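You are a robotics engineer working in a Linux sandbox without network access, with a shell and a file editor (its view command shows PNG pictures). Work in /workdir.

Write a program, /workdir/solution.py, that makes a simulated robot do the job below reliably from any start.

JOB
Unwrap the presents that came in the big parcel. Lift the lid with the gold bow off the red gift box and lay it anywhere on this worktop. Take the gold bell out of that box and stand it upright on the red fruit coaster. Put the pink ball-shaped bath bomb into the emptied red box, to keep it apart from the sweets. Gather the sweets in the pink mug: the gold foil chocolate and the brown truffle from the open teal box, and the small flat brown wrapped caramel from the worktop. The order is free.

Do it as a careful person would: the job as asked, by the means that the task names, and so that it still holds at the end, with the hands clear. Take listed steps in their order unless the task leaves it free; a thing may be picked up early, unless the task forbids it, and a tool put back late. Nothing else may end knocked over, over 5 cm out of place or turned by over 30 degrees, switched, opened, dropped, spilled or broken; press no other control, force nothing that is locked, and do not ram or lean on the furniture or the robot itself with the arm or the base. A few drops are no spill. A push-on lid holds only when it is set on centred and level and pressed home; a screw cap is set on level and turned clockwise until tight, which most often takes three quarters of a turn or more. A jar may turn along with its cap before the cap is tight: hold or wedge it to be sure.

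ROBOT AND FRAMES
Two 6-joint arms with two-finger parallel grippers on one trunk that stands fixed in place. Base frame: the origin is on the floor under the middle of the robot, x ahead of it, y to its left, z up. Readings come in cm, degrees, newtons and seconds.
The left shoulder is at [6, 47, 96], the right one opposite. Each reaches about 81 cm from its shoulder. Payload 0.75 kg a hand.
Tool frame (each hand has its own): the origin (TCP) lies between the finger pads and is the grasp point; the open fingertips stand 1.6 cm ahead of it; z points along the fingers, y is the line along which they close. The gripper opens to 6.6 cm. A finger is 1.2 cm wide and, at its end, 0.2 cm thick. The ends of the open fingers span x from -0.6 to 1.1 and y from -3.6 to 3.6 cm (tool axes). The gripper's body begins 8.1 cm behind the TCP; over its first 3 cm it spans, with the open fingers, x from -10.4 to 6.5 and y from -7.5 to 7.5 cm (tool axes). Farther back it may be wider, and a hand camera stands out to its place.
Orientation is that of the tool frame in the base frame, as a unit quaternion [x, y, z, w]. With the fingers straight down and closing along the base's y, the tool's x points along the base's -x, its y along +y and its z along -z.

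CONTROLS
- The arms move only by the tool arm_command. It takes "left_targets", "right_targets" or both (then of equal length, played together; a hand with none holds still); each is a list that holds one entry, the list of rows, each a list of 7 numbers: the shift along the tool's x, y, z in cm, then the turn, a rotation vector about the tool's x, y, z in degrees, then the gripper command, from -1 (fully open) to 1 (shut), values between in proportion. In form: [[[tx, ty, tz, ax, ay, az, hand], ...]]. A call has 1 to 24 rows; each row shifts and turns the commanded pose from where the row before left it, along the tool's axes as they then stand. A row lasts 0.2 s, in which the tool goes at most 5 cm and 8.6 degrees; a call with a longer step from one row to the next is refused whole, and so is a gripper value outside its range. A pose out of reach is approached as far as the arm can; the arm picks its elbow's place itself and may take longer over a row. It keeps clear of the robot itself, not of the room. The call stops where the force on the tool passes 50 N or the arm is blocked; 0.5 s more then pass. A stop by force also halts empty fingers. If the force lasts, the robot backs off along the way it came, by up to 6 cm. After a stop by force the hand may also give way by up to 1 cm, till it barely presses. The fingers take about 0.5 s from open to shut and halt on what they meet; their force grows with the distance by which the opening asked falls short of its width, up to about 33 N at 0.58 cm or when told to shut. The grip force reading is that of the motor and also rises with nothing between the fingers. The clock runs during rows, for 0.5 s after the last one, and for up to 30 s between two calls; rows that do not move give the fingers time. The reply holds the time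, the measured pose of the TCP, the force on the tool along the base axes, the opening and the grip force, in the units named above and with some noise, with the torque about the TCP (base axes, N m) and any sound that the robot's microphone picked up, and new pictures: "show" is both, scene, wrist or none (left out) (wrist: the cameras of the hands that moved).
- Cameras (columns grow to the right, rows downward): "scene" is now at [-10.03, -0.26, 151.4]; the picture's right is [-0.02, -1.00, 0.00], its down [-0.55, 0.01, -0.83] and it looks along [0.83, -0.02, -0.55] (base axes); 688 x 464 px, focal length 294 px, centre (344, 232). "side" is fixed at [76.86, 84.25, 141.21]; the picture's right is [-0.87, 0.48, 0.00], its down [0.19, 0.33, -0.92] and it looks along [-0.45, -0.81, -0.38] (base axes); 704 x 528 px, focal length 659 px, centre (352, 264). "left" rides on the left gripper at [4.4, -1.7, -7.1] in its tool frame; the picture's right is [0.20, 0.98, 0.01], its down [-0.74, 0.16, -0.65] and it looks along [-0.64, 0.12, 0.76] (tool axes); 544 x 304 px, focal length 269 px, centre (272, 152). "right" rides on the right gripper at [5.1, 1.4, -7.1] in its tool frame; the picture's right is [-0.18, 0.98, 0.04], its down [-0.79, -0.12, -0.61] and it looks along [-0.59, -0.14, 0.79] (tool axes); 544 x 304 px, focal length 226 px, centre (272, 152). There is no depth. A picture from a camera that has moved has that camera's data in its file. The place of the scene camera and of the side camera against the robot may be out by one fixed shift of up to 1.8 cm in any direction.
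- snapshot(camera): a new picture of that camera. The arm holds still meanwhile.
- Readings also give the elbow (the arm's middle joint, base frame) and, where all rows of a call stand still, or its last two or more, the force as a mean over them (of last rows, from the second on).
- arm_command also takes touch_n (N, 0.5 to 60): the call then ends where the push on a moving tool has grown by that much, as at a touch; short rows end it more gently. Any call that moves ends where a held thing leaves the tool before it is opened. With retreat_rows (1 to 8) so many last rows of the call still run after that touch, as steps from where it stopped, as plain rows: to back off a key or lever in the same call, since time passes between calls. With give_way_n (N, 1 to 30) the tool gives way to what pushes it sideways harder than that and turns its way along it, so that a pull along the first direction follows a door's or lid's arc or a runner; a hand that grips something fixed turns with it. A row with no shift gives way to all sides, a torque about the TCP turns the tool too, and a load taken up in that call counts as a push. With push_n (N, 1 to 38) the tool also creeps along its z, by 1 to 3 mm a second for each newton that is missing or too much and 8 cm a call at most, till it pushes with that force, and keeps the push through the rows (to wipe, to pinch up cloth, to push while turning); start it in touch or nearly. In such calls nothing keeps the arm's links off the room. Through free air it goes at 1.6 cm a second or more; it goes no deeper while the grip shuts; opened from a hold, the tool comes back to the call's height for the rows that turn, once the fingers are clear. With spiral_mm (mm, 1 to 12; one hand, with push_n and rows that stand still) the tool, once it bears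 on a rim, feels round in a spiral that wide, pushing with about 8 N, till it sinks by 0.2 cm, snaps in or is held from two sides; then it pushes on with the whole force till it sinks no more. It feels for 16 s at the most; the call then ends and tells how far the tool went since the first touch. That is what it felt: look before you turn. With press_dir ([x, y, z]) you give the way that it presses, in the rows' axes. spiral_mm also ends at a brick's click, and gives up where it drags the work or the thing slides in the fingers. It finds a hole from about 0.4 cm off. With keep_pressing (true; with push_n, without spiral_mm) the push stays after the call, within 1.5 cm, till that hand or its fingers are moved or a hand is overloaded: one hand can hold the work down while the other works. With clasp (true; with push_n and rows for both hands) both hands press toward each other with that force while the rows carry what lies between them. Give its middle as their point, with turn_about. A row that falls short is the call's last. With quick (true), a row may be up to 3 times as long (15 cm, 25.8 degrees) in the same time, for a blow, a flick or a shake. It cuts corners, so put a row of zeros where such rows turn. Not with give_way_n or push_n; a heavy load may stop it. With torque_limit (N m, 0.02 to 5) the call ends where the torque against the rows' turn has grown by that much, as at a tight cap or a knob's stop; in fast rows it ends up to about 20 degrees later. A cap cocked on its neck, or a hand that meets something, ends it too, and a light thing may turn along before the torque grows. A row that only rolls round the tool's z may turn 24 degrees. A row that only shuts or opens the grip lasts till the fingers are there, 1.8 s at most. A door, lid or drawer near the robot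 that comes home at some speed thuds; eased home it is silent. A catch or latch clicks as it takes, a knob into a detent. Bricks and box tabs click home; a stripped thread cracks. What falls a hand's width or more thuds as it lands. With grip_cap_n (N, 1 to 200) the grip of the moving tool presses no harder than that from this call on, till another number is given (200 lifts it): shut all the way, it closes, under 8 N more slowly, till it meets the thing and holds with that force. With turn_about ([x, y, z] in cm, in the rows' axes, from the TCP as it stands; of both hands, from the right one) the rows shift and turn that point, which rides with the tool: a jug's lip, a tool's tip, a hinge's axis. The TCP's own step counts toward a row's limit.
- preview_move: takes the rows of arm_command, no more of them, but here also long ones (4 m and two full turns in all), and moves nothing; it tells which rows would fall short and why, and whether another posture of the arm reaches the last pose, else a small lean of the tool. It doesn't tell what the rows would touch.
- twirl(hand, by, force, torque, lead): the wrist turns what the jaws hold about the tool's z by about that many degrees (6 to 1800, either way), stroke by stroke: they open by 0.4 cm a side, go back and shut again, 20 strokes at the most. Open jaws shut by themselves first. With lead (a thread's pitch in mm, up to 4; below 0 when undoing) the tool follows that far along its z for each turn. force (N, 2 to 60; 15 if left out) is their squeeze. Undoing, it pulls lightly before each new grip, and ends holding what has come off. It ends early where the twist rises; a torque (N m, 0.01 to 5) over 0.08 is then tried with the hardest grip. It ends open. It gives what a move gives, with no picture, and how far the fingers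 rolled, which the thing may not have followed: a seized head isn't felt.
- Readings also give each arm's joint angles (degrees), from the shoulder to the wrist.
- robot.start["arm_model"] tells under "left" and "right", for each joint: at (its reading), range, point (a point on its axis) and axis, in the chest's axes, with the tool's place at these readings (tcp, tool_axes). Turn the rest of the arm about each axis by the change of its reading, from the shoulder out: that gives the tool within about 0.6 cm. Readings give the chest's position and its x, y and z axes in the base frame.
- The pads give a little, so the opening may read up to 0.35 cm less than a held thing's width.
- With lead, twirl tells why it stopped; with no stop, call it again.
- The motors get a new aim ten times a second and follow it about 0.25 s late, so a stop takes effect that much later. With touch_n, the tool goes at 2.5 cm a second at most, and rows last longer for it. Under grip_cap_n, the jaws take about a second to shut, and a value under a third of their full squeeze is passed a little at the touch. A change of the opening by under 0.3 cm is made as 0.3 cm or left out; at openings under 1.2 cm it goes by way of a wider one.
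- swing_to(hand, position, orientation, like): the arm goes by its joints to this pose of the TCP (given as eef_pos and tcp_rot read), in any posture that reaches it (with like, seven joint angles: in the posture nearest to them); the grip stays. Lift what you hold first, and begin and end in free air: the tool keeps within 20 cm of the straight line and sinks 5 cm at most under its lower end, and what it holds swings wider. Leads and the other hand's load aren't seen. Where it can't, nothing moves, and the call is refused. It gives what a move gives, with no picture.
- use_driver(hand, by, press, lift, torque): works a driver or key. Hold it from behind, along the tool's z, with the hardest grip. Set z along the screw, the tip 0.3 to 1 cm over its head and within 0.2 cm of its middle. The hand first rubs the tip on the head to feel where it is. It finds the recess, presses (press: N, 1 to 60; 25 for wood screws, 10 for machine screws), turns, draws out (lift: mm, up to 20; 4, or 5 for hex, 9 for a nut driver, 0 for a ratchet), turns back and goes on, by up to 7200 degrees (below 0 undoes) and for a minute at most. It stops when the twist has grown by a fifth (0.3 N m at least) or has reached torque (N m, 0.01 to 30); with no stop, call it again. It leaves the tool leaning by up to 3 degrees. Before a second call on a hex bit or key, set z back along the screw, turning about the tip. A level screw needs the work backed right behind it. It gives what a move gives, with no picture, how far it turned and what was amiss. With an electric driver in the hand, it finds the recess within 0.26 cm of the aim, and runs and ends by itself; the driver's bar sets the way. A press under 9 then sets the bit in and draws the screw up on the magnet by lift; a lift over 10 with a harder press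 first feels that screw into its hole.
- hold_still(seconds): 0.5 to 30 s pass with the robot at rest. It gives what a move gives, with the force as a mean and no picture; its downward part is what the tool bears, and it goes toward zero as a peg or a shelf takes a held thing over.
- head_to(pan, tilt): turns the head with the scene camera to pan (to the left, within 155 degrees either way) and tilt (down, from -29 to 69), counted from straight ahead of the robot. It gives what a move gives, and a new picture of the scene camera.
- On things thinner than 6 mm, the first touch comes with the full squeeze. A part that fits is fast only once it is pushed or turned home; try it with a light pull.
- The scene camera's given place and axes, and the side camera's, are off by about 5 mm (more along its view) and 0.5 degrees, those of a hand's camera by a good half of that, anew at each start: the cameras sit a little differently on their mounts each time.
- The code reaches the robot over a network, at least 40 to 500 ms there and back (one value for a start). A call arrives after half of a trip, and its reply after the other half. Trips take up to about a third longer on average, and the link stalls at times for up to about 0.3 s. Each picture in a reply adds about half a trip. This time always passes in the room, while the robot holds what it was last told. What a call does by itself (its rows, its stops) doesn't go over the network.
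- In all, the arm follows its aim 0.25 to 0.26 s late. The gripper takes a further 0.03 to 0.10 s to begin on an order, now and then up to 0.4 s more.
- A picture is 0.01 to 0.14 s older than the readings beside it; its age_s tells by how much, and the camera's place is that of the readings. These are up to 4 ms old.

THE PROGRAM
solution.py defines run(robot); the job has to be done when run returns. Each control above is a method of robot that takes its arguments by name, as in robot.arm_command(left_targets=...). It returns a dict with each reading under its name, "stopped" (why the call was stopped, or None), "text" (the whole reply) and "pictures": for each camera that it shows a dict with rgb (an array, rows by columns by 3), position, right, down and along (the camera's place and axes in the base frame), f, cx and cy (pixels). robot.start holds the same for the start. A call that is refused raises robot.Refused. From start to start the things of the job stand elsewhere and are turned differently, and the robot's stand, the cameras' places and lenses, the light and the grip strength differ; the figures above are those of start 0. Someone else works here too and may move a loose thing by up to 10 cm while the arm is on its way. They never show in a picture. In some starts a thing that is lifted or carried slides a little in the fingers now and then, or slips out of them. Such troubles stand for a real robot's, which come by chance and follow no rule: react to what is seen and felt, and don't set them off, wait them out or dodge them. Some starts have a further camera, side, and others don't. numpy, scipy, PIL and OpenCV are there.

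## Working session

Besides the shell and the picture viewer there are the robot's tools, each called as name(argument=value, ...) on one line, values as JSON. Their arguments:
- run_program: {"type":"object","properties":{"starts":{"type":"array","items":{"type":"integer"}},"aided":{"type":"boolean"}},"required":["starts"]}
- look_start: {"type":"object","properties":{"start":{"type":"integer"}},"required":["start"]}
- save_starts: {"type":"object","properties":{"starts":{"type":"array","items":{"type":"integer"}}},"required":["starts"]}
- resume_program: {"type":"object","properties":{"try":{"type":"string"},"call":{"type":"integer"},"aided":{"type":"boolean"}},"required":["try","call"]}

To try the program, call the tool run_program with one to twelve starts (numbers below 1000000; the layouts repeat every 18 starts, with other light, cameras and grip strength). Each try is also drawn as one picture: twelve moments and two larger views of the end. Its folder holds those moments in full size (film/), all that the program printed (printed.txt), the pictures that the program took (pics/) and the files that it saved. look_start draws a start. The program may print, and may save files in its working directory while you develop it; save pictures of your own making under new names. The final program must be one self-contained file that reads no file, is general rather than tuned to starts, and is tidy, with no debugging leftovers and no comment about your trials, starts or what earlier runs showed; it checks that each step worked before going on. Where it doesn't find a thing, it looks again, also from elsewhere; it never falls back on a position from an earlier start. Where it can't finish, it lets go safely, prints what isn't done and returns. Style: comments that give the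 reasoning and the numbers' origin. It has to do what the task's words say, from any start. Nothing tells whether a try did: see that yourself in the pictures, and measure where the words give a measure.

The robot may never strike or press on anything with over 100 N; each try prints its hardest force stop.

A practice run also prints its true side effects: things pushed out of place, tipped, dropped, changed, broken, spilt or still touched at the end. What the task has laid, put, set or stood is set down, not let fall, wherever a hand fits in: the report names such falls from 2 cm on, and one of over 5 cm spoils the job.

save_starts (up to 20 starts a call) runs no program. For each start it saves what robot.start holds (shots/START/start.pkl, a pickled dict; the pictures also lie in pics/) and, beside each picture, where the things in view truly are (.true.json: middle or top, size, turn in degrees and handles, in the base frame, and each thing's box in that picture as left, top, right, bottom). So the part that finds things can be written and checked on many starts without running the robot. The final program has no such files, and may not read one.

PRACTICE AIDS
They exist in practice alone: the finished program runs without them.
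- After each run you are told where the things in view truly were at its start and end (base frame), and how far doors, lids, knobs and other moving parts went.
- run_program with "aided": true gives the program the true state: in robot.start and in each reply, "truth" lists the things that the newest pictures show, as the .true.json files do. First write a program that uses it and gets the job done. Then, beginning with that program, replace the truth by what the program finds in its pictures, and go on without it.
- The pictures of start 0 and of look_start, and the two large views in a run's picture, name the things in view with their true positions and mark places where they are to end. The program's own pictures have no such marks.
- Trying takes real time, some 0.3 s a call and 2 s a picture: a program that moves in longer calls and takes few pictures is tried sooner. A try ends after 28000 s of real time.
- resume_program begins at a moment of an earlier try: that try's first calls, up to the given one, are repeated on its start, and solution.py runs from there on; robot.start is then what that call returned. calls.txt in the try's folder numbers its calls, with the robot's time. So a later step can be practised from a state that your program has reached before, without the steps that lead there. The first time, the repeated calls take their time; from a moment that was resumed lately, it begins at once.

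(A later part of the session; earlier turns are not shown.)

```bash
cd /workdir && cat src/g_job.py
```

```text
# ------------------------------------------------------------------------------------------- job

class Errand:
    """Bringing one thing to its place."""

    def __init__(self, name, grips, force, widths, target, place):
        self.name, self.grips, self.target, self.place = name, grips, target, place
        self.force, self.widths = force, widths  # the squeeze, and the gaps that mean it is held


# Chocolate keeps a dent from 7 N on; the rest is hard.
ERRANDS = [Errand("truffle", sweet_grips, 4.0, (1.7, 3.3), "mug", into_mug),
           Errand("foil chocolate", sweet_grips, 4.0, (1.3, 2.7), "mug", into_mug),
           Errand("caramel", caramel_grips, 4.5, (1.2, 3.1), "mug", into_mug),
           Errand("lid", lid_grips, 18.0, (1.0, 2.4), None, None),
           Errand("bell", bell_grips, 18.0, (0.45, 1.6), "coaster", onto_coaster),
           Errand("bath bomb", bomb_grips, 12.0, (4.8, 6.7), "red box", into_red_box)]
# Where the task says that things are packed.
PACKED = {"truffle": "teal box", "foil chocolate": "teal box", "bell": "red box"}


class Job:
    def __init__(self, robot):
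        self.robot, self.world = robot, World(robot)
        self.arms = list(self.world.arms.values())
        self.missed_at = []

    # Moving

    def travel(self, arm, goal):
        """Go to a posture: up, across and down, no higher than what lies between demands."""
        world, ends = self.world, np.array([arm.joints, goal])
        p, axes, _ = forward(arm.side, ends)

        def rooms(q):
            return world.clearances(arm, q, arm.gap, arm.load).min(1)

        needed = np.minimum(rooms(ends) - 0.2, 2.5)
        for height in (0, 8, 12, 16, 20, 25, 30, 35):
            lifts = np.maximum(world.worktop + height - p[:, 2], 0)
            up, down = ([arm.posture(p[i] + lift * UP, axes[i]) for lift in np.linspace(0, lifts[i], 6)] for i in (0, 1))
            between = np.linspace(up[-1], down[-1], 30)
            far = length(forward(arm.side, between)[0][:, None, :2] - p[:, :2]).min(1) > 5
            if (rooms(between) >= needed).all() and (not far.any() or rooms(between[far]).min() > 2):
                break
        arm.follow(up + down[::-1], pace=2.5 if arm.load else 3.5, rest=2)

    def park(self, but=None):
        for arm in self.arms:
            home = inverse(arm.side, SHOULDER[arm.side] + [25, 0, 25], attitude(0, 5))
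            if arm is not but and np.abs(arm.joints - home).max() > 8:
                self.travel(arm, home)

    def go(self, arm, p, axes):
        self.park(but=arm)
        self.travel(arm, arm.posture(p, axes))

    # Looking

    def look(self, point, distance, slant=0.0, away_from=()):
        plans = [plan_look(self.world, arm, point, distance, slant, away_from) for arm in self.arms if not arm.load]
        plan = min(plans, key=lambda plan: plan.cost + 0.05 * length(point - SHOULDER[plan.arm.side]))
        if plan.cost > 2 * Plan.WORST:
            raise Failed("no hand can be brought to look there")
        self.go(plan.arm, *plan.pose)
        if plan.arm.opening < FULL_GAP:
            plan.arm.open_to(FULL_GAP)
        return self.world.picture(plan.arm.side)

    def survey(self, shift):
        """Pictures of the whole worktop, from places shifted by so much."""
        world = self.world
        self.park()
        reply = self.robot.head_to(pan=float(shift[1]), tilt=42)
        views = [View("scene", reply["pictures"]["scene"], world.belief, world.arms)]
        # Between the fingers a hand's camera takes in a patch some 25 cm wide.
        for spot in ((40, -60), (40, -36), (44, -14), (63, 6), (41, 8), (38, 30), (59, 28), (54, 48), (36, 52)):
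            views.append(self.look(np.r_[np.add(spot, shift), world.worktop], 34))
        return views

    def take_stock(self):
        """The first survey: it sets the cameras right, and finds the things and the clutter between them."""
        world, views = self.world, self.survey((0, 0))
        for camera in {view.camera for view in views}:
            own = [view for view in views if view.camera == camera]
            world.learn_cast(own)
            if camera != "scene":
                world.learn_mount(own)
        # The large things set the cameras right before the small ones are sought.
        for names in (["gift", "teal box", "mug", "bath bomb"], ["coaster", "caramel"]):
            for name in names:
                for state in world.candidates(views, name)[:1]:
                    world.put(name, state, 10.0)
            for view in views:
                world.update(view, names, within=4)
        for name in world.standing:
            world.orient(views, name)
        world.remap()
        self.find("teal box")
        self.find("foil chocolate")

    def confirm(self, name, looks=4):
        """Measure a thing from close by where it is believed to be, if need be from several sides."""
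        world, sights = self.world, []
        vessel, point = world.vessel_of(name), world.at(name, world.kind(name).middle)
        distance = near = 25 if KINDS[vessel or name].high[0] > 6 else 21
        for _ in range(looks):
            # Seen from straight above, the mug shows nothing pink and the bell's handle no length.
            view = self.look(point, distance, 30 if name in ("mug", "bell") else 0, sights)
            if name in world.update(view, [name, vessel]):
                world.remap()
                return True
            sights.append((point - view.position) / length(point - view.position))
            # From farther off, the gap between the fingers takes in all places that it may have been moved to.
            distance = near if name in view.glimpses else 26 if vessel else 38
            point = view.glimpses.get(name, world.middle(vessel or name))
        return False

    def whereabouts(self, name):
        """The states in which to look for a thing, the likeliest first, and how well each is known."""
        world, met = self.world, name in self.world.belief.slots
        last = world.at(name) if met else np.zeros(3)
        vessels = [vessel for vessel in ("teal box", "red box") if vessel in world.standing and KINDS[name].small
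                   and (length(world.at(vessel) - last) < 16 if met else vessel == PACKED.get(name))]
        for vessel in vessels:
            yield np.r_[world.at(vessel)[:2], BOX_FLOOR, 0, 1, 1], 3.0
        for shift in ((5, -9), (-4, 8)):
            views = self.survey(shift)
            # Only the ball can get far from where it last was.
            for state in world.candidates(views, name, last, 25 if met and name != "bath bomb" else np.inf)[:3]:
                world.put(name, state, 3.0)
                world.orient(views, name)
                yield world.belief[name], 3.0

    def find(self, name):
        """Measure a thing. If it is not where it was, look into the boxes near by, then all over."""
        world = self.world
        if name in world.standing and self.confirm(name):
            return
        last = world.belief[name] if name in world.belief.slots else None
        for state, spread in self.whereabouts(name):
            world.put(name, state, spread)
            if self.confirm(name):
                return
        if last is not None:
            world.put(name, last, 10.0)
        world.standing.discard(name)
        raise Lost(f"the {name} was not found")

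    # Handling

    def grip_state(self, source):
        """The state of the thing that a grip on source would hold."""
        return self.world.belief[source] + LID_SEAT * (source == "gift") * np.eye(6)[2]

    def destination(self, errand, arm, load, gap):
        """The plan for setting a load down: in its place, else on the worktop, on the way there."""
        world = self.world
        if errand.name == "lid":
            def liking(spots):
                # Near the box, but off the patch that both arms reach, where things are passed across.
                shared = np.exp(-(length(spots[:, :2] - [33, 0]) / 14) ** 2)
                return 0.12 * length(spots - world.at("gift")) + 5 * shared

            return onto_worktop(world, arm, load, gap, liking), True
        plan = errand.place(world, arm, load, gap)
        if plan.cost < Plan.WORST:
            return plan, True
        shoulder = min(SHOULDER.values(), key=lambda shoulder: length(world.at(errand.target) - shoulder))
        return onto_worktop(world, arm, load, gap, lambda spots: 0.4 * np.maximum(length(spots - shoulder) - 48, 0)), False

    def choose_grip(self, errand, source):
        """The grip that is best for both picking up and setting down."""
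        options = []
        for arm in self.arms:
            for grip in errand.grips(self.world, arm, source):
                if grip.cost < Plan.WORST:
                    load = Load(errand.name, self.grip_state(source), self.world.worktop, *grip.pose)
                    plan, final = self.destination(errand, arm, load, 0.9 * errand.widths[1])
                    if plan.cost < Plan.WORST:
                        options.append((grip.cost + plan.cost + 20 * (not final), grip))
        if not options:
            raise Failed(f"no hand can reach the {errand.name} and carry it on")
        return min(options, key=lambda option: option[0])[1]

    def watch(self, plan, name, leeway):
        """Look once more at what the hand is heading for, and give up the plan if that has been moved."""
        world, before, place = self.world, plan.pose[0], self.world.at(name)
        for loose in {name, plan.vessel} - {None}:
            world.belief.loosen(loose, [0.15, 0.15, 0, 0, 0, 0])
        # A load hides most of what the hand's camera would show.
        view = world.picture("scene" if plan.arm.load else plan.arm.side)
        seen = name in world.update(view, [name, plan.vessel], within=0)
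        world.nudge(plan.vessel)
        # If it was missed here before and yet found in place, the hand's shadow hides it.
        hidden = any(length(place - missed) < 0.6 for missed in self.missed_at)
        if length(plan.pose[0] - before) > leeway or not (seen or hidden) and world.gone(view, name):
            self.missed_at.append(place)
            raise Failed(f"the {name} is no longer where it was")

    def pick_up(self, errand, source):
        world = self.world
        self.find(source)
        grip = self.choose_grip(errand, source)
        arm, (p, axes) = grip.arm, grip.pose
        # Drawn back along the camera's gaze, the hand keeps the thing in the middle of its picture.
        for back in (8, 10, 12, 14):
            start = p - back * axes @ arm.gaze
            if world.clearances(arm, arm.posture(start, axes)[None], FULL_GAP).min() > 1:
                break
        self.go(arm, start, axes)
        arm.learn()
        self.watch(grip, source, 1.2)
        arm.open_to(grip.gap)
        arm.line(grip.pose[0] - 7.5 * axes[:, 2], axes)
        for short in (4.5, 2.0, 0.0):
            p, axes = grip.pose
            if not arm.approach(p, axes, -axes[:, 2], short):
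                raise Failed(f"the fingers were held up short of the {errand.name}")
            if short:
                self.watch(grip, source, 0.5)
        arm.shut(errand.force)
        for ease in (0.2, 0.4, 0.6):
            if arm.gap > errand.widths[1]:
                # So light a squeeze cannot drag the fingertips over what they rest on.
                arm.line(p + ease * UP, axes)
                arm.shut(errand.force)
        if not errand.widths[0] < arm.gap < errand.widths[1]:
            arm.open_to(grip.gap)
            raise Failed(f"the fingers missed the {errand.name}")
        p, axes = arm.pose
        state = self.grip_state(source)
        # Closing has pushed the thing to the middle between the fingers.
        state[:2] -= ((world.middle(source) - p) @ axes[:, 1] * axes[:, 1])[:2]
        arm.load, held = Load(errand.name, state, world.worktop, p, axes), arm.gap
        world.standing.discard(source)
        if source == "gift":
            world.put("red box", world.belief["gift"], 0.5)
        arm.line(p + UP * (KINDS[grip.vessel].high[2] + 1.5 if grip.vessel else 4.5), pace=1.0)
        if arm.gap < min(errand.widths[0], held - 0.3):
            raise Failed(f"the {errand.name} slipped out")
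        return arm

    def set_down(self, errand, arm):
        """Gives whether the thing was set in its final place."""
        world, load = self.world, arm.load
        plan, final = self.destination(errand, arm, load, arm.gap)
        if plan.cost > Plan.WORST:
            raise Failed(f"there is no place for the {errand.name} within reach")
        p, axes = plan.pose
        lowest = (p + load.points @ axes.T)[:, 2].min() - world.worktop
        rise = KINDS[plan.vessel].high[2] + 2 - lowest if plan.vessel else 3.5
        self.go(arm, p + (rise + 2) * UP, axes)
        arm.learn()
        arm.line(p + rise * UP, axes)
        arm.learn()
        if final and errand.target:
            self.watch(plan, errand.target, 0.8)
        p, axes = plan.pose
        if plan.vessel == "mug":
            arm.approach(p, axes, UP)
        elif arm.approach(p, axes, UP, 1.1):
            arm.touch_down(p, axes, 2.0)
        if arm.gap < errand.widths[0]:
            raise Failed(f"the {errand.name} slipped out")
        if arm.pose[0][2] > p[2] + 2.5:
            raise Failed(f"the {errand.name} was held up above its place")
        self.let_go(arm, plan.gap)
        if errand.name == "bath bomb":
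            self.shed(arm, errand.name)
        arm.line(np.r_[arm.pose[0][:2], p[2] + (rise if plan.vessel else 4)], pace=1.0)
        return final

    def shed(self, arm, name):
        """Make sure that a ball as wide as the open fingers stays behind when they rise."""
        world = self.world
        for aside in (-2.2, 2.2, -3.0):
            p, axes = arm.pose
            arm.line(p + 2.5 * UP, axes, pace=1.0)
            view = world.enter(world.picture(arm.side))
            stayed, came = (world.climb(view, name, world.belief[name] + lift * np.eye(6)[2],
                                        (view.mask(KINDS[name].colour), view.clear), 0.3).score
                            for lift in (0, arm.pose[0][2] - p[2]))
            if stayed > came:
                return
            # Behind their tips the fingers stand wider apart: there the ball comes loose, and they leave sideways.
            arm.line(p - 1.8 * UP, axes, pace=0.7)
            arm.line(p - 1.0 * UP + aside * axes[:, 0] * [1, 1, 0], axes, pace=0.7)

    def let_go(self, arm, gap):
        """Open the fingers and note where the thing should now be."""
        world, load, (p, axes) = self.world, arm.load, arm.pose
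        arm.load = None
        x, y, _ = p + axes @ (load.foot if load.name == "bell" else load.middle)
        state = np.r_[x, y, 0, bearing(axes @ load.axes[:, 0]), load.state[4:]]
        world.put(load.name, state, 1.0)
        if world.vessel_of(load.name):
            state[2] = MUG_FLOOR if world.vessel_of(load.name) == "mug" else BOX_FLOOR
        elif "coaster" in world.standing and world.distance("coaster", world.at(load.name)) < 0:
            state[2] = COASTER_HEIGHT
        world.put(load.name, state, 1.0)
        arm.open_to(gap)

    def recover(self, errand):
        """After a failure: note a load that is lost, and lift the hands clear."""
        for arm in self.arms:
            if arm.load and arm.gap < errand.widths[0]:
                self.let_go(arm, 2.0)
            if arm.pose[0][2] < self.world.worktop + 14:
                arm.line(np.r_[arm.pose[0][:2], self.world.worktop + 15], pace=1.0)

    def check(self, errand):
        world = self.world
        if errand.target == "mug":
            world.standing.discard(errand.name)
            world.update(self.look(world.at("mug", (0, 0, 5)), 21), ["mug"], within=0)
        else:
            self.find(errand.name)

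    def carry_out(self, errand):
        world = self.world
        for _ in range(6):
            try:
                arm = next((arm for arm in self.arms if arm.load), None)
                world.update(world.picture("scene"), world.standing)
                if arm is None:
                    if errand.target:
                        self.find(errand.target)
                    source = "gift" if errand.name == "lid" and "lid" not in world.belief.slots else errand.name
                    arm = self.pick_up(errand, source)
                if self.set_down(errand, arm):
                    self.check(errand)
                    return True
            except Failed as failure:
                print(f"{errand.name}: {failure}")
                self.recover(errand)
                if isinstance(failure, Lost):
                    break
        return False

    def work(self):
        self.take_stock()
        for errand in ERRANDS:
            if not self.carry_out(errand):
                print("not done:", errand.name)
                if errand.name in ("lid", "bell"):
                    break
        self.park()


def run(robot):
    Job(robot).work()
```

```bash
cd /workdir && cat src/f_plan.py src/e_arm.py
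```

```text
# -------------------------------------------------------------------------------------- planning

class Plan:
    """The best tool pose of a family, found by a random search that narrows down on its best finds.

    family(*parameters) gives positions, axes and a cost; nearness to joint bounds and obstacles is added.
    """

    WORST = 30.0  # the cost of fingers 3 mm inside a wall, which a light box still gives way to

    def __init__(self, world, arm, family, bounds, gap, load=None, ignore=None, vessel=None, margin=0.0):
        self.world, self.arm, self.family, self.gap = world, arm, family, gap
        self.load, self.ignore, self.vessel, self.margin = load, ignore, vessel, margin
        low, high = np.array(bounds, float).T
        random = np.random.default_rng(0)
        tries = random.uniform(low, high, (400 * len(low), len(low)))
        for spread in (0.08, 0.04, 0.02, 0.01, 0.0):
            costs = self.rate(tries)
            best = tries[np.argsort(costs)[:12]]
            self.choice, self.cost = best[0], costs.min()
            nearby = np.repeat(best, 15, 0) + random.normal(0, spread, (180, len(low))) * (high - low)
            tries = np.vstack([best, np.clip(nearby, low, high)])

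    def rate(self, tries):
        p, axes, cost = self.family(*tries.T)
        q = inverse(self.arm.side, p, axes)
        slack = self.arm.slack(q)
        cost = cost + np.where(slack > 0, 2 * np.exp(-np.abs(slack) / 4), 1000 - slack)
        hopeful = cost < self.WORST
        if hopeful.any():
            rooms = self.world.clearances(self.arm, q[hopeful], self.gap, self.load, self.ignore, self.vessel)
            rooms -= self.margin
            if not self.margin:
                # The clutter map errs on the large side, so it weighs in but forbids no grip.
                cost[hopeful] += 14 / (1 + np.exp(np.minimum(rooms[0], 9) / np.where(rooms[0] > 0, 0.7, 2.5)))
                rooms = rooms[1:]
            tight = 12 * np.exp(-np.maximum(rooms, -1) / 0.33) + np.exp(-np.maximum(rooms, 0) / 1.2)
            cost[hopeful] += tight.sum(0)
        return np.where(hopeful, cost, cost + 500)

    @property
    def pose(self):
        """The chosen pose, for the things' places as they are now believed."""
        p, axes, _ = self.family(*self.choice[:, None])
        return p[0], axes[0]


def tilted(heading, tilt):
    """Turns that swing what points down toward this heading."""
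    return turn(UP, heading) @ turn(Y, -tilt) @ turn(UP, -heading)


def plan_look(world, arm, point, distance, slant, away_from):
    """A pose that shows the point between the fingers, at that slant from above, past all that could hide it."""
    out = bearing(point - SHOULDER[arm.side])
    inside = [name for name in world.standing if world.distance(name, point) < 0]
    vessel = any(KINDS[name].wall for name in inside)

    def family(yaw, heading, tilt, far):
        axes = tilted(out + heading, tilt) @ attitude(out + yaw)
        sight = axes @ arm.gaze
        off_slant = (np.degrees(np.arccos(-sight[:, 2])) - slant) / (10 if vessel else 28)
        cost = 0.2 * (far - distance) + off_slant ** 2 + (yaw / 70) ** 2 + (tilt * heading / 2000) ** 2
        ray = point - np.arange(2, 20, 1.5)[:, None, None] * sight
        for name in world.standing.difference(inside):
            cost += 1.5 * np.clip(3 - world.distance(name, ray).min(0), 0, 5)
        for earlier in away_from:
            cost += 4 * np.exp(-(length(sight - earlier) / 0.3) ** 2)
        return point - axes @ arm.lens - far[:, None] * sight, axes, cost

    return Plan(world, arm, family, [(-150, 150), (-60, 60), (-25, 60), (distance, 70)], FULL_GAP, margin=2.5)


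def lid_grips(world, arm, name):
    """Across the bow, which is rigid, with the fingertips just above the lid."""
    def family(pitch, along, flip):
        axes = attitude(world.belief[name][3] + BOW_SKEW + 180 * np.round(flip), pitch)
        knot = world.at(name, along[:, None] * X + (KINDS[name].high[2] + 1.0) * UP)
        return knot - axes @ [0.45, 0, 0.9], axes, (pitch / 35) ** 2 + 3 * along ** 2

    return [Plan(world, arm, family, [band, (-1, 1), (0, 1)], 4.6, ignore=name)
            for band in ((-25, 20), (20, 38), (38, 56))]


def bell_grips(world, arm, name):
    """Across the bulge of the wooden handle, 7.3 cm above the bell's lip."""
    def family(yaw, pitch, depth):
        axes = attitude(yaw, pitch)
        pinch = 0.4 * X + depth[:, None] * UP
        cost = (pitch / 40) ** 2 + 2 * (depth - 0.2) ** 2
        return world.at(name, (0, 0, 7.3)) - np.einsum("nij,nj->ni", axes, pinch), axes, cost

    return [Plan(world, arm, family, [(-180, 180), band, (0.2, 0.9)], 3.8, ignore=name, vessel=world.vessel_of(name))
            for band in ((-15, 20), (20, 32), (32, 42), (42, 56))]


def bomb_grips(world, arm, name):
    """About its middle. Its belt can be as wide as the open fingers; on a slant it is narrower."""
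    width = 2 * KINDS[name].high[0] * world.belief[name][4]
    slant = np.interp(width, (5.9, 6.6), (0, 38))

    def family(yaw, pitch, lean):
        axes = attitude(yaw, pitch, lean)
        p = world.middle(name) - axes @ [0.45, 0, 0.7]
        tips = p[:, None, 2] + axes[:, 2] @ block((0, 1), (-3.4, 3.4), (TIP,)).T - world.worktop
        cost = (pitch / 35) ** 2 + ((np.abs(lean) - slant) / 4) ** 2 + 30 * np.maximum(0.3 - tips.min(1), 0)
        return p, axes, cost

    return [Plan(world, arm, family, [(-180, 180), (-30, 50), (-42, 42)], FULL_GAP, ignore=name)]


def sweet_grips(world, arm, name):
    """About its middle, by the very fingertips, since the fingers hardly fit into the box or the mug."""
    vessel = world.vessel_of(name)

    def family(yaw, pitch, lean):
        axes = attitude(yaw, pitch, lean)
        return world.middle(name) - axes @ [0.45, 0, 1.0], axes, (pitch / 25) ** 2 + (lean / 12) ** 2

    gap = 2 * KINDS[name].high[0] + (0.65 if vessel else 2.0)
    return [Plan(world, arm, family, [(-180, 180), (-35, 45), (-25, 25)], gap, ignore=name, vessel=vessel)]


def caramel_grips(world, arm, name):
    """Across it, behind its middle and on a slant, so that it can be fed into the mug end first."""
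    def family(pitch, along, flip):
        axes = attitude(world.belief[name][3] + flip, pitch)
        spot = world.middle(name) - (np.sign(pitch) * along)[:, None] * turn(UP, world.belief[name][3] + flip)[..., 0]
        return spot - axes @ [0.45, 0, 1.15], axes, (pitch / 45) ** 2 + 2 * (along - 1.3) ** 2

    return [Plan(world, arm, family, [band, (0, 1.3), (flip, flip)], 4.6, ignore=name)
            for band in ((-42, -25), (-25, -5), (5, 32), (32, 50)) for flip in (0, 180)]


def upright_over(load, spot, yaw, tip=0.0):
    """The tool poses that stand the load there, turned to yaw and tipped a little about the closing line."""
    axes = turn(UP, yaw) @ load.axes.T @ turn(Y, -np.asarray(tip, float))
    return spot - axes @ load.foot, axes


def onto_coaster(world, arm, load, gap):
    """Tipped by a few degrees, which gains reach, the broad bell still rocks upright by itself."""
    def family(yaw, tip, dx, dy):
        spot = world.at("coaster") + np.c_[dx, dy, COASTER_HEIGHT + 3.1 * np.abs(np.radians(tip))]
        return *upright_over(load, spot, yaw, tip), (tip / 4) ** 2 + 3 * (dx ** 2 + dy ** 2)

    return Plan(world, arm, family, [(-180, 180), (-9, 9), (-0.7, 0.7), (-0.7, 0.7)], gap + 2, load, "coaster")


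def into_red_box(world, arm, load, gap):
    def family(yaw, pitch, lean, dx, dy, above):
        axes = attitude(yaw, pitch, lean)
        spot = world.at("red box") + np.c_[dx, dy, BOX_FLOOR + length(load.middle - load.foot) + above]
        return spot - axes @ load.middle, axes, (pitch / 25) ** 2 + (lean / 12) ** 2 + 4 * above

    bounds = [(-180, 180), (-30, 35), (-10, 10), (-2, 2), (-2, 2), (0, 1.2)]
    return Plan(world, arm, family, bounds, FULL_GAP, load, vessel="red box")


def into_mug(world, arm, load, gap):
    """As deep as the fingers fit. The caramel is longer than the mug is wide, so it has to go in steeply."""
    long = load.name == "caramel"

    def family(yaw, pitch, lean, dx, dy, height):
        axes = attitude(yaw, pitch, lean)
        cost = 2.5 * (height - MUG_HEIGHT + 3.5) + 0.5 * (dx ** 2 + dy ** 2)
        if long:
            cost += 60 * np.maximum(0.8 - np.abs(axes[:, 2] @ load.axes[:, 0]), 0)
        return world.at("mug") + np.c_[dx, dy, height] - axes @ load.middle, axes, cost

    bounds = [(-180, 180), (-45, 50), (-45, 45), (-1.5, 1.5), (-1.5, 1.5), (MUG_HEIGHT - 3.5, MUG_HEIGHT + 1)]
    return Plan(world, arm, family, bounds, gap + 0.4, load, vessel="mug")


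def onto_worktop(world, arm, load, gap, liking):
    """On a bare spot; liking(spots) is the cost of each."""
    free = world.free_radius(load.name)
    outline = (load.points - load.foot) @ load.axes * [1, 1, 0]

    def family(x, y, yaw):
        spot = np.c_[x, y, np.full(len(x), world.worktop)]
        room = cell_values(free, spot[:, None] + outline @ turn(UP, -yaw)).min(1)
        room = np.minimum(room, cell_values(free, spot) - KINDS[load.name].high[1])
        return *upright_over(load, spot, yaw), liking(spot) + 5 * np.exp(-room / 1.5) + 100 * (room <= 0)

    return Plan(world, arm, family, [(20, 65), (-60, 60), (-180, 180)], min(gap + 2, FULL_GAP), load, load.name)


# ------------------------------------------------------------------------------------------ arms

class Failed(Exception):
    """A step did not work; the text says why."""


class Lost(Failed):
    """A thing was looked for everywhere, in vain."""


class Load:
    """A thing in the fingers: its foot, axes and shape in the tool frame."""

    def __init__(self, name, state, worktop, p, tool):
        kind = KINDS[name]
        self.name, self.state = name, state
        self.foot = (placed(np.zeros(3), state, worktop) - p) @ tool
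        self.middle = (placed(kind.middle, state, worktop) - p) @ tool
        self.axes = tool.T @ turn(UP, state[3])
        self.parts = [(placed(part, state, worktop) - p) @ tool for part in kind.parts + kind.extras]
        points = np.vstack(self.parts)
        if len(points) < 30:
            points = np.unique(((points[:, None] + points) / 2).reshape(-1, 3).round(2), axis=0)
        # Farthest-point sampling keeps the extremes, which are what can collide.
        chosen = [length(points - self.middle).argmax()]
        for _ in range(39):
            chosen.append(length(points[:, None] - points[chosen]).min(1).argmax())
        self.points = points[chosen]


class Arm:
    """One arm, moved in true joint angles, that is, readings corrected by the calibration."""

    # Friction holds each joint this far behind its command (a little under the measured half band).
    FRICTION = np.array([0.12, 0.8, 0.4, 0.12, 0.15, 0.12])

    def __init__(self, robot, side, belief):
        self.robot, self.side, self.belief = robot, side, belief
        self.read(robot.start)
        self.adopt_reading()
        self.opening, self.load = FULL_GAP, None
        self.lens = (np.array(robot.start["pictures"][side]["position"]) - self.read_p) @ self.read_axes
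        self.gaze = np.array([0.5, 0, 1.0]) - self.lens  # from the lens to between the fingertips
        self.gaze /= length(self.gaze)

    def read(self, reply):
        self.read_p = np.array(reply[self.side + "_eef_pos"], float)
        self.read_axes = Rotation.from_quat(reply[self.side + "_tcp_rot"]).as_matrix()
        self.motors = inverse(self.side, self.read_p, self.read_axes)
        self.gap = reply[self.side + "_finger_gap"]

    def adopt_reading(self):
        """Rows are relative to the robot's last command, so that command is tracked here."""
        self.aim = self.read_p, self.read_axes
        self.wanted = self.motors.copy()
        self.trim, self.way = np.zeros(6), np.zeros(6)

    def error(self, q):
        return joint_error(self.side, q, self.belief[self.side])

    @property
    def joints(self):
        return self.motors + self.error(self.motors)

    @property
    def pose(self):
        return forward(self.side, self.joints)[:2]

    def slack(self, q):
        """Degrees left to the nearest joint bound; below 0 the posture is out of reach."""
        motors = q - self.belief[self.side][:6]
        out = UPPER_ARM * np.sin(np.radians(q[..., 1] + CRANK)) + FOREARM * np.sin(np.radians(q[..., 1] + q[..., 2]))
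        # The wrist also keeps 14 cm off the waist's axis, near which the waist would have to whirl.
        return np.minimum(np.minimum(motors - JOINT_LOW, JOINT_HIGH - motors).min(-1), 2 * (out - 14))

    def send(self, rows, **options):
        grip = float(np.clip(1 - 2 * self.opening / FULL_GAP, -1, 1))
        rows = [[*map(float, row), grip] for row in rows]
        for first in range(0, len(rows), 24):
            reply = self.robot.arm_command(**{self.side + "_targets": [rows[first:first + 24]]}, **options)
            self.read(reply)
            if reply["stopped"] or "out of reach" in reply["text"]:
                self.adopt_reading()
                raise Failed(reply["stopped"] or "the arm fell short")

    def follow(self, path, pace=3.5, rest=1):
        """Go through the postures of path, at most pace cm a row, easing in and out."""
        path = np.atleast_2d(path)
        path = np.vstack([self.motors, path - self.error(path - self.error(path))])
        path = np.clip(path, JOINT_LOW - 2.5, JOINT_HIGH + 2.5)
        # Rows needed for each leg; a degree at the three big joints moves the tool up to 1.2 cm.
        steps = np.diff(path, axis=0)
        p = forward(self.side, path)[0]
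        need = np.max([length(np.diff(p, axis=0)) / pace, length(steps[:, :3]) / (2.2 * pace),
                       np.abs(steps[:, 3:]).max(1) / min(6.0, 3 * pace)], axis=0)
        marks = np.r_[0, np.cumsum(need + 1e-6)]
        count = int(np.ceil(marks[-1])) + (2 if marks[-1] > 1 else 0)
        speeds = np.minimum(1, np.minimum(np.arange(count) + 1, count - np.arange(count)) / 3)
        rows, before = [], self.motors
        for t in np.cumsum(speeds) / speeds.sum() * marks[-1]:
            q = np.array([np.interp(t, marks, column) for column in path.T])
            moved = np.abs(q - before) > 0.08
            self.way = np.where(moved, np.sign(q - before), self.way)
            before = np.where(moved, q, before)
            rows += self.rows_to(*forward(self.side, q + self.lead(q))[:2])
        self.wanted = path[-1]
        self.send(rows + [np.zeros(6)] * rest)

    def lead(self, q):
        """How far beyond q the command has to lie. The shoulder's sag and friction grow with reach."""
        out = length((forward(self.side, q)[0] - SHOULDER[self.side])[:2]) - 30
        return self.trim + self.way * self.FRICTION + out * (0.012 * self.way[1] - 0.025) * np.eye(6)[1]

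    def rows_to(self, p, axes):
        """Rows from the last command to this pose, within the 5 cm and 8.6 degrees of a row."""
        start, frame = self.aim
        spin = rotation_vector(frame.T @ axes)
        count = int(max(length(p - start) / 4.8, length(spin) / 8.3)) + 1
        self.aim = p, axes
        return [np.r_[(frame @ rotation(spin * i / count)).T @ (p - start), spin] / count for i in range(count)]

    def miss(self):
        """From where the tool is to where it was sent."""
        return forward(self.side, self.wanted)[0] - self.read_p

    def learn(self, share=0.8):
        """In free air, what a joint falls short by is sag, to be added to later commands."""
        self.trim = np.clip(self.trim + share * np.clip(self.wanted - self.motors, -1.5, 1.5), -3, 3)

    def settle(self, within=0.15):
        goal = self.wanted + self.error(self.wanted)
        for _ in range(5):
            if length(self.miss()) < within:
                return
            self.learn()
            self.follow(goal)

    def posture(self, p, axes):
        """Joint angles for a pose; beyond reach the fingers tilt away from the shoulder as far as needed."""
        out = p - SHOULDER[self.side]
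        cosine = (out @ out + HAND ** 2 - WRIST_REACH ** 2) / (2 * HAND * length(out))
        excess = np.degrees(np.arccos(axes[:, 2] @ out / length(out)) - np.arccos(np.clip(cosine, -1, 1)))
        hinge = np.cross(axes[:, 2], out)
        return inverse(self.side, p, turn(hinge / length(hinge), max(excess, 0)) @ axes)

    def line(self, p, axes=None, pace=1.5):
        """Move the tool along a straight line."""
        start, frame = self.pose
        spin = np.zeros(3) if axes is None else rotation_vector(frame.T @ axes)
        shares = np.linspace(0, 1, int(length(p - start)) + 2)[1:]
        self.follow([self.posture(start + t * (p - start), frame @ rotation(t * spin)) for t in shares], pace)

    def approach(self, p, axes, back, short=0.0):
        """Come from the side of back to so far short of p, each leg mending the last one's miss.

        False if the tool is held up: it stays behind, and does not come on when asked once more.
        """
        for left in (9.5, 8.0, 6.0, 4.5, 3.2, 2.0, 1.1, 0.4, 0.0):
            if left == short or short < left < (self.pose[0] - p) @ back - 0.5:
                self.line(p + left * back, axes)
                behind = -self.miss() @ back
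                if behind > 0.7:
                    self.learn(0.7 / behind)
                    self.line(p + left * back, axes)
                    if -self.miss() @ back > behind - 0.2:
                        self.learn(-0.7 / behind)
                        return False
                self.learn()
        return True

    def touch_down(self, p, axes, beyond):
        """Sink toward p and up to so far beyond. At a touch the soft arm stays behind its command."""
        least = np.inf
        for height in np.arange(self.pose[0][2] - p[2] - 0.3, -beyond, -0.3):
            self.line(p + height * UP, axes)
            least = min(least, -self.miss()[2])
            if -self.miss()[2] > max(least, -0.1) + 0.45:
                return True
        return False

    def open_to(self, gap):
        self.opening = min(gap, FULL_GAP)
        for _ in range(3):
            self.send([np.zeros(6)] * 2)
            if abs(self.gap - self.opening) < 0.35:
                return

    def shut(self, force):
        """Close with that force until the fingers have come to rest."""
        self.opening = 0.0
        for _ in range(6):
            before = self.gap
            self.send([np.zeros(6)] * 2, grip_cap_n=force)
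            if abs(self.gap - before) < 0.05:
                return
```

```bash
cd /workdir && cat src/a_kin.py src/b_shapes.py
```

```text
"""Unwrap the presents: lid off, bell onto the coaster, bath bomb into the box, sweets into the mug.

The arms' readings are out by up to 2 cm and 6 degrees, far more than the room that the fingers have
in the boxes and the mug. So one Kalman filter (Belief) holds both the places of the things and the
errors of the arms and cameras, and every picture refines both by fitting outlines. Grips and paths
are chosen from many candidates by reach and clearance. Each thing is looked at again just before it
is gripped, and after it is set down.

Units are cm, degrees and newtons, in the base frame unless said otherwise.
"""
import itertools

import cv2
import numpy as np
from scipy import ndimage
from scipy.spatial.transform import Rotation

X, Y, UP = np.eye(3)

# ------------------------------------------------------------------------------------ kinematics

# Measured off robot.start["arm_model"]; the upper arm is cranked against its joint's zero.
SHOULDER = {"left": np.array([6.0, 47.0, 96.0]), "right": np.array([6.0, -47.0, 96.0])}
UPPER_ARM, FOREARM, HAND, CRANK = 30.585, 30.0, 20.0, 11.23
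# Joints here: waist, shoulder, elbow, forearm roll, wrist pitch, hand roll. The bounds lie inside
# the robot's own, keep the elbow bent (the robot stops at 98 % stretch) and the wrist off its pole.
JOINT_LOW = np.array([-115.0, -70.0, 42.0, -95.0, 18.0, -150.0])
JOINT_HIGH = np.array([115.0, 62.0, 160.0, 95.0, 122.0, 150.0])
WRIST_REACH = 58.4  # from the shoulder, with the elbow at its bound
FINGERS_DOWN = np.diag([-1.0, 1.0, -1.0])
FULL_GAP, TIP = 6.6, 1.6


def turn(axis, degrees):
    """Rotation matrices about one axis, for one angle or an array of them."""
    a = np.radians(np.asarray(degrees, float))[..., None, None]
    k = np.cross(np.eye(3), axis)
    return np.eye(3) + np.sin(a) * k + (1 - np.cos(a)) * (k @ k)


def rotation(vector):
    return cv2.Rodrigues(np.radians(np.asarray(vector, float)))[0]


def rotation_vector(matrix):
    return Rotation.from_matrix(matrix).as_rotvec(degrees=True)


def length(v):
    return np.linalg.norm(v, axis=-1)


def bearing(v):
    return np.degrees(np.arctan2(v[..., 1], v[..., 0]))


def attitude(yaw, pitch=0.0, lean=0.0):
    """Fingers down, pitched forward about their closing line, leant sideways, then yawed."""
    return turn(UP, yaw) @ turn(X, lean) @ turn(Y, -np.asarray(pitch, float)) @ FINGERS_DOWN


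def grid(*axes):
    """All combinations of the values, as one flat array for each axis."""
    return [a.ravel() for a in np.meshgrid(*axes, indexing="ij")]


def forward(side, q):
    """Tool position, tool axes and elbow position for joint angles q (any leading shape)."""
    waist = turn(UP, q[..., 0])
    elbow = SHOULDER[side] + UPPER_ARM * (waist @ turn(Y, q[..., 1] + CRANK))[..., 2]
    fore = waist @ turn(Y, q[..., 1] + q[..., 2])
    tool = fore @ turn(UP, q[..., 3]) @ turn(Y, q[..., 4]) @ turn(UP, q[..., 5])
    return elbow + FOREARM * fore[..., 2] + HAND * tool[..., 2], tool, elbow


def inverse(side, p, tool):
    """Joint angles, elbow up. Out of reach the arm comes out straight, and so out of bounds."""
    w = p - HAND * tool[..., 2] - SHOULDER[side]
    d = np.clip(length(w), 5.0, UPPER_ARM + FOREARM - 1e-6)
    bend = np.degrees(np.arccos((d * d - UPPER_ARM ** 2 - FOREARM ** 2) / (2 * UPPER_ARM * FOREARM)))
    upper = np.degrees(np.arctan2(length(w[..., :2]), w[..., 2])
                       - np.arccos((d * d + UPPER_ARM ** 2 - FOREARM ** 2) / (2 * UPPER_ARM * d)))
    m = np.swapaxes(turn(UP, bearing(w)) @ turn(Y, upper + bend), -1, -2) @ tool
    return np.stack([bearing(w), upper - CRANK, bend + CRANK, bearing(m[..., 2]),
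                     np.degrees(np.arccos(np.clip(m[..., 2, 2], -1, 1))),
                     np.degrees(np.arctan2(m[..., 2, 1], -m[..., 2, 0]))], -1)


def joint_error(side, q, calibration):
    """True minus read joint angles: fixed offsets, and sag in proportion to each joint's load."""
    p, tool, elbow = forward(side, q)
    wrist = p - HAND * tool[..., 2]
    fore = (wrist - elbow) / FOREARM
    across = turn(UP, q[..., 0])[..., 1]
    pitch_axis = np.cross(fore, tool[..., 2])
    pitch_axis = pitch_axis / np.maximum(length(pitch_axis), 1e-6)[..., None]
    weight_at = wrist + 7.0 * tool[..., 2]
    # Each load is the lever of the hand's weight about that joint, as a share of its longest lever.
    joints = ((across, SHOULDER[side], 60.0), (across, elbow, 35.0),
              (fore, wrist, 7.0), (pitch_axis, wrist, 7.0))
    error = np.zeros(np.shape(q)) + calibration[:6]
    for i, (axis, pivot, longest) in enumerate(joints):
        error[..., i + 1] += calibration[6 + i] * np.sum(axis * np.cross(UP, weight_at - pivot), -1) / longest
    return error


# ---------------------------------------------------------------------------------------- shapes

def block(xs, ys, zs):
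    return np.array(list(itertools.product(xs, ys, zs)), float)


def square(side, low, high):
    return block((-side / 2, side / 2), (-side / 2, side / 2), (low, high))


def lathe(profile, count=28):
    """Corner points of a round body, from (radius, height) pairs."""
    a = np.linspace(0, 2 * np.pi, count, endpoint=False)
    return np.vstack([np.c_[r * np.cos(a), r * np.sin(a), np.full(count, z)] for r, z in profile])


def ball(width, height):
    a = np.linspace(0.1, np.pi - 0.1, 13)
    return lathe(zip(width / 2 * np.sin(a), height / 2 * (1 - np.cos(a))))


class Kind:
    """How a thing looks: convex parts about its foot, and the colour class that fills them."""

    def __init__(self, parts, colour, period=0, size_spread=0.005, hollow=None, marks=(), extras=(), wall=0.0):
        self.parts, self.colour, self.size_spread = parts, colour, size_spread
        self.period = period  # the turn after which it looks the same; 0 for a round thing
        self.hollow = hollow  # an opening that shows another colour
        self.marks = marks  # (part, colour, least share): what tells it from things of like colour
        self.extras = list(extras)  # parts to keep clear of that are left out of the outline
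        self.wall = wall  # a vessel's wall thickness
        self.ragged = colour == "mottled"  # its outline is known only roughly
        points = np.vstack(parts)
        self.low, self.high = points.min(0), points.max(0)
        self.middle = (self.low + self.high) / 2
        self.small = self.high[1] < 3.5  # it fits into the boxes


# The goods' sizes, as measured. Each thing's own scale is estimated as well, within size_spread.
BOX_SIDE, BOX_HEIGHT, TEAL_SIDE, TEAL_HEIGHT, BOX_FLOOR = 13.05, 9.75, 10.0, 6.25, 0.4
LID_SIDE, LID_HEIGHT, LID_SEAT, BOW_SKEW = 13.8, 2.4, 7.6, 6.5
MUG_RADIUS, MUG_HEIGHT, MUG_FLOOR = 3.92, 9.6, 1.0
COASTER_HEIGHT = 0.4
LID = square(LID_SIDE, 0, LID_HEIGHT)
BOW = block((-4.2, 4.2), (-0.9, 0.9), (LID_HEIGHT, LID_HEIGHT + 1.8))
KNOT = square(5, LID_HEIGHT, LID_HEIGHT + 0.6)
MUG_HANDLE = block((MUG_RADIUS, 7.7), (-0.7, 0.7), (2.0, 8.5))
BELL_SKIRT = lathe([(3.1, 0), (3.1, 0.2), (2.15, 1.6)])
BELL_DOME = lathe([(2.15, 1.6), (1.65, 3.9), (0.8, 4.85)])
BELL_STEM = lathe([(0.36, 4.8), (0.36, 6.0), (0.46, 6.7)], 12)
BELL_KNOB = lathe([(0.46, 6.7), (0.6, 7.35), (0.24, 8.3)], 12)
KINDS = {
    "gift": Kind([square(BOX_SIDE, 0, BOX_HEIGHT), LID + LID_SEAT * UP], "red with gold", 90,
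                 marks=[(KNOT + LID_SEAT * UP, "gold", 0.25)], extras=[BOW + LID_SEAT * UP]),
    "red box": Kind([square(BOX_SIDE, 0, BOX_HEIGHT)], "red", 90, wall=0.3),
    "lid": Kind([LID], "red with gold", 90, marks=[(KNOT, "gold", 0.25)], extras=[BOW]),
    "teal box": Kind([square(TEAL_SIDE, 0, TEAL_HEIGHT)], "teal", 90, wall=0.3),
    "mug": Kind([lathe([(3.1, 0), (3.6, 0.35), (3.85, 1.2), (MUG_RADIUS, MUG_HEIGHT)])], "pink",
                hollow=lathe([(MUG_RADIUS + 0.05, MUG_HEIGHT)]), extras=[MUG_HANDLE], wall=0.45),
    "coaster": Kind([np.vstack([lathe([(1.3, 0), (1.3, COASTER_HEIGHT)], 12) + corner
                                for corner in square(6.7, 0, 0)[::2]])], "colourful", 90,
                    marks=[(square(8.8, 0, 0.4), "red", 0.3), (square(5.8, 0, 0.4), "green or blue", 0.08)]),
    "bath bomb": Kind([ball(6.1, 5.8)], "pale", size_spread=0.05, marks=[(ball(5, 5.5), "rosy", 0.3)]),
    "bell": Kind([BELL_SKIRT, BELL_DOME, BELL_STEM, BELL_KNOB], "brass or wood"),
    "truffle": Kind([ball(3.1, 2.2)], "cocoa", size_spread=0.02, marks=[(ball(2.5, 2.2), "dull", 0.6)]),
    "foil chocolate": Kind([ball(2.35, 1.8)], "foil", size_spread=0.02),
    "caramel": Kind([np.vstack([block((-4.7, 4.7), (-0.7, 0.7), (0.7,)),
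                                block((-2.0, 2.0), (-1.35, 1.35), (0.3, 1.1)),
                                block((-1.7, 1.7), (-0.6, 0.6), (0, 1.8))])], "mottled", 180,
                    marks=[(block((-4, 4), (-1, 1), (0.9,)), *mark) for mark in (("dull", 0.8), ("brownish", 0.3))]),
}
# Inside a box, glossy things mirror its colour: of the bell only the wooden knob stands out.
BOXED_KINDS = {"bell": Kind([BELL_KNOB], "brass or wood"), "truffle": Kind(KINDS["truffle"].parts, "cocoa on teal")}


def placed(points, state, worktop):
    """A thing's points in the base frame; state: x, y, foot over worktop, yaw, width and height scale."""
    a = np.radians(state[3])
    c, s = np.cos(a) * state[4], np.sin(a) * state[4]
    return points @ np.array([[c, s, 0], [-s, c, 0], [0, 0, state[5]]]) + [state[0], state[1], state[2] + worktop]


# Sections of a finger in the tool frame, measured in pictures: z, x from and to, and how far its
# inner and outer faces lie outside half the gap.
FINGER = np.array([[1.45, -0.04, 0.97, 0.0, 0.1], [-2.0, -1.18, 1.6, 0.28, 1.67], [-3.4, -1.9, 1.85, 0.45, 2.4],
                   [-5.3, -2.7, 2.9, 0.7, 2.8], [-6.4, -2.0, 2.2, 0.85, 2.85], [-8.1, -2.0, 2.0, 0.9, 2.85]])
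# The rest of the hand: the fingers' rail, the motor, and the large bracket on the side of -x.
HAND_BLOCKS = [block((-2.1, 2.1), (-7.6, 7.6), (-10.6, -8.1)), block((-3.8, 3.0), (-3.0, 3.0), (-22.0, -10.6)),
               block((-12.0, -3.8), (-2.4, 2.4), (-15.5, -9.8))]


def finger_slice(i, gap, sign):
    return np.vstack([block((x0, x1), sign * (gap / 2 + np.array([y0, y1])), (z,))
                      for z, x0, x1, y0, y1 in FINGER[i:i + 2]])


def hand_parts(gap):
    return [finger_slice(i, gap, sign) for sign in (-1, 1) for i in range(len(FINGER) - 1)] + HAND_BLOCKS


def hand_spheres(gap, lens):
    """Points along the hand's edges, each with the radius that has to stay free around it."""
    spheres = [[*(lens + [0.3, 0, -0.5]), 1.9]]
    for z in np.linspace(FINGER[0, 0], -7.5, 12):
        x0, x1, _, y = (np.interp(z, FINGER[::-1, 0], column[::-1]) for column in FINGER.T[1:])
        spheres += [[x, sign * (gap / 2 + y), z, 0] for x in (x0, x1) for sign in (-1, 1)]
    for part in HAND_BLOCKS:
        xs, ys, zs = (np.linspace(a, b, int((b - a) / step) + 2)
                      for a, b, step in zip(part.min(0), part.max(0), (3, 2.5, 7)))
        spheres += [[*point, 0.3] for point in block(xs, ys, zs) if point[2] == zs[-1] or abs(point[1]) == ys[-1]]
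    return np.array(spheres)
```

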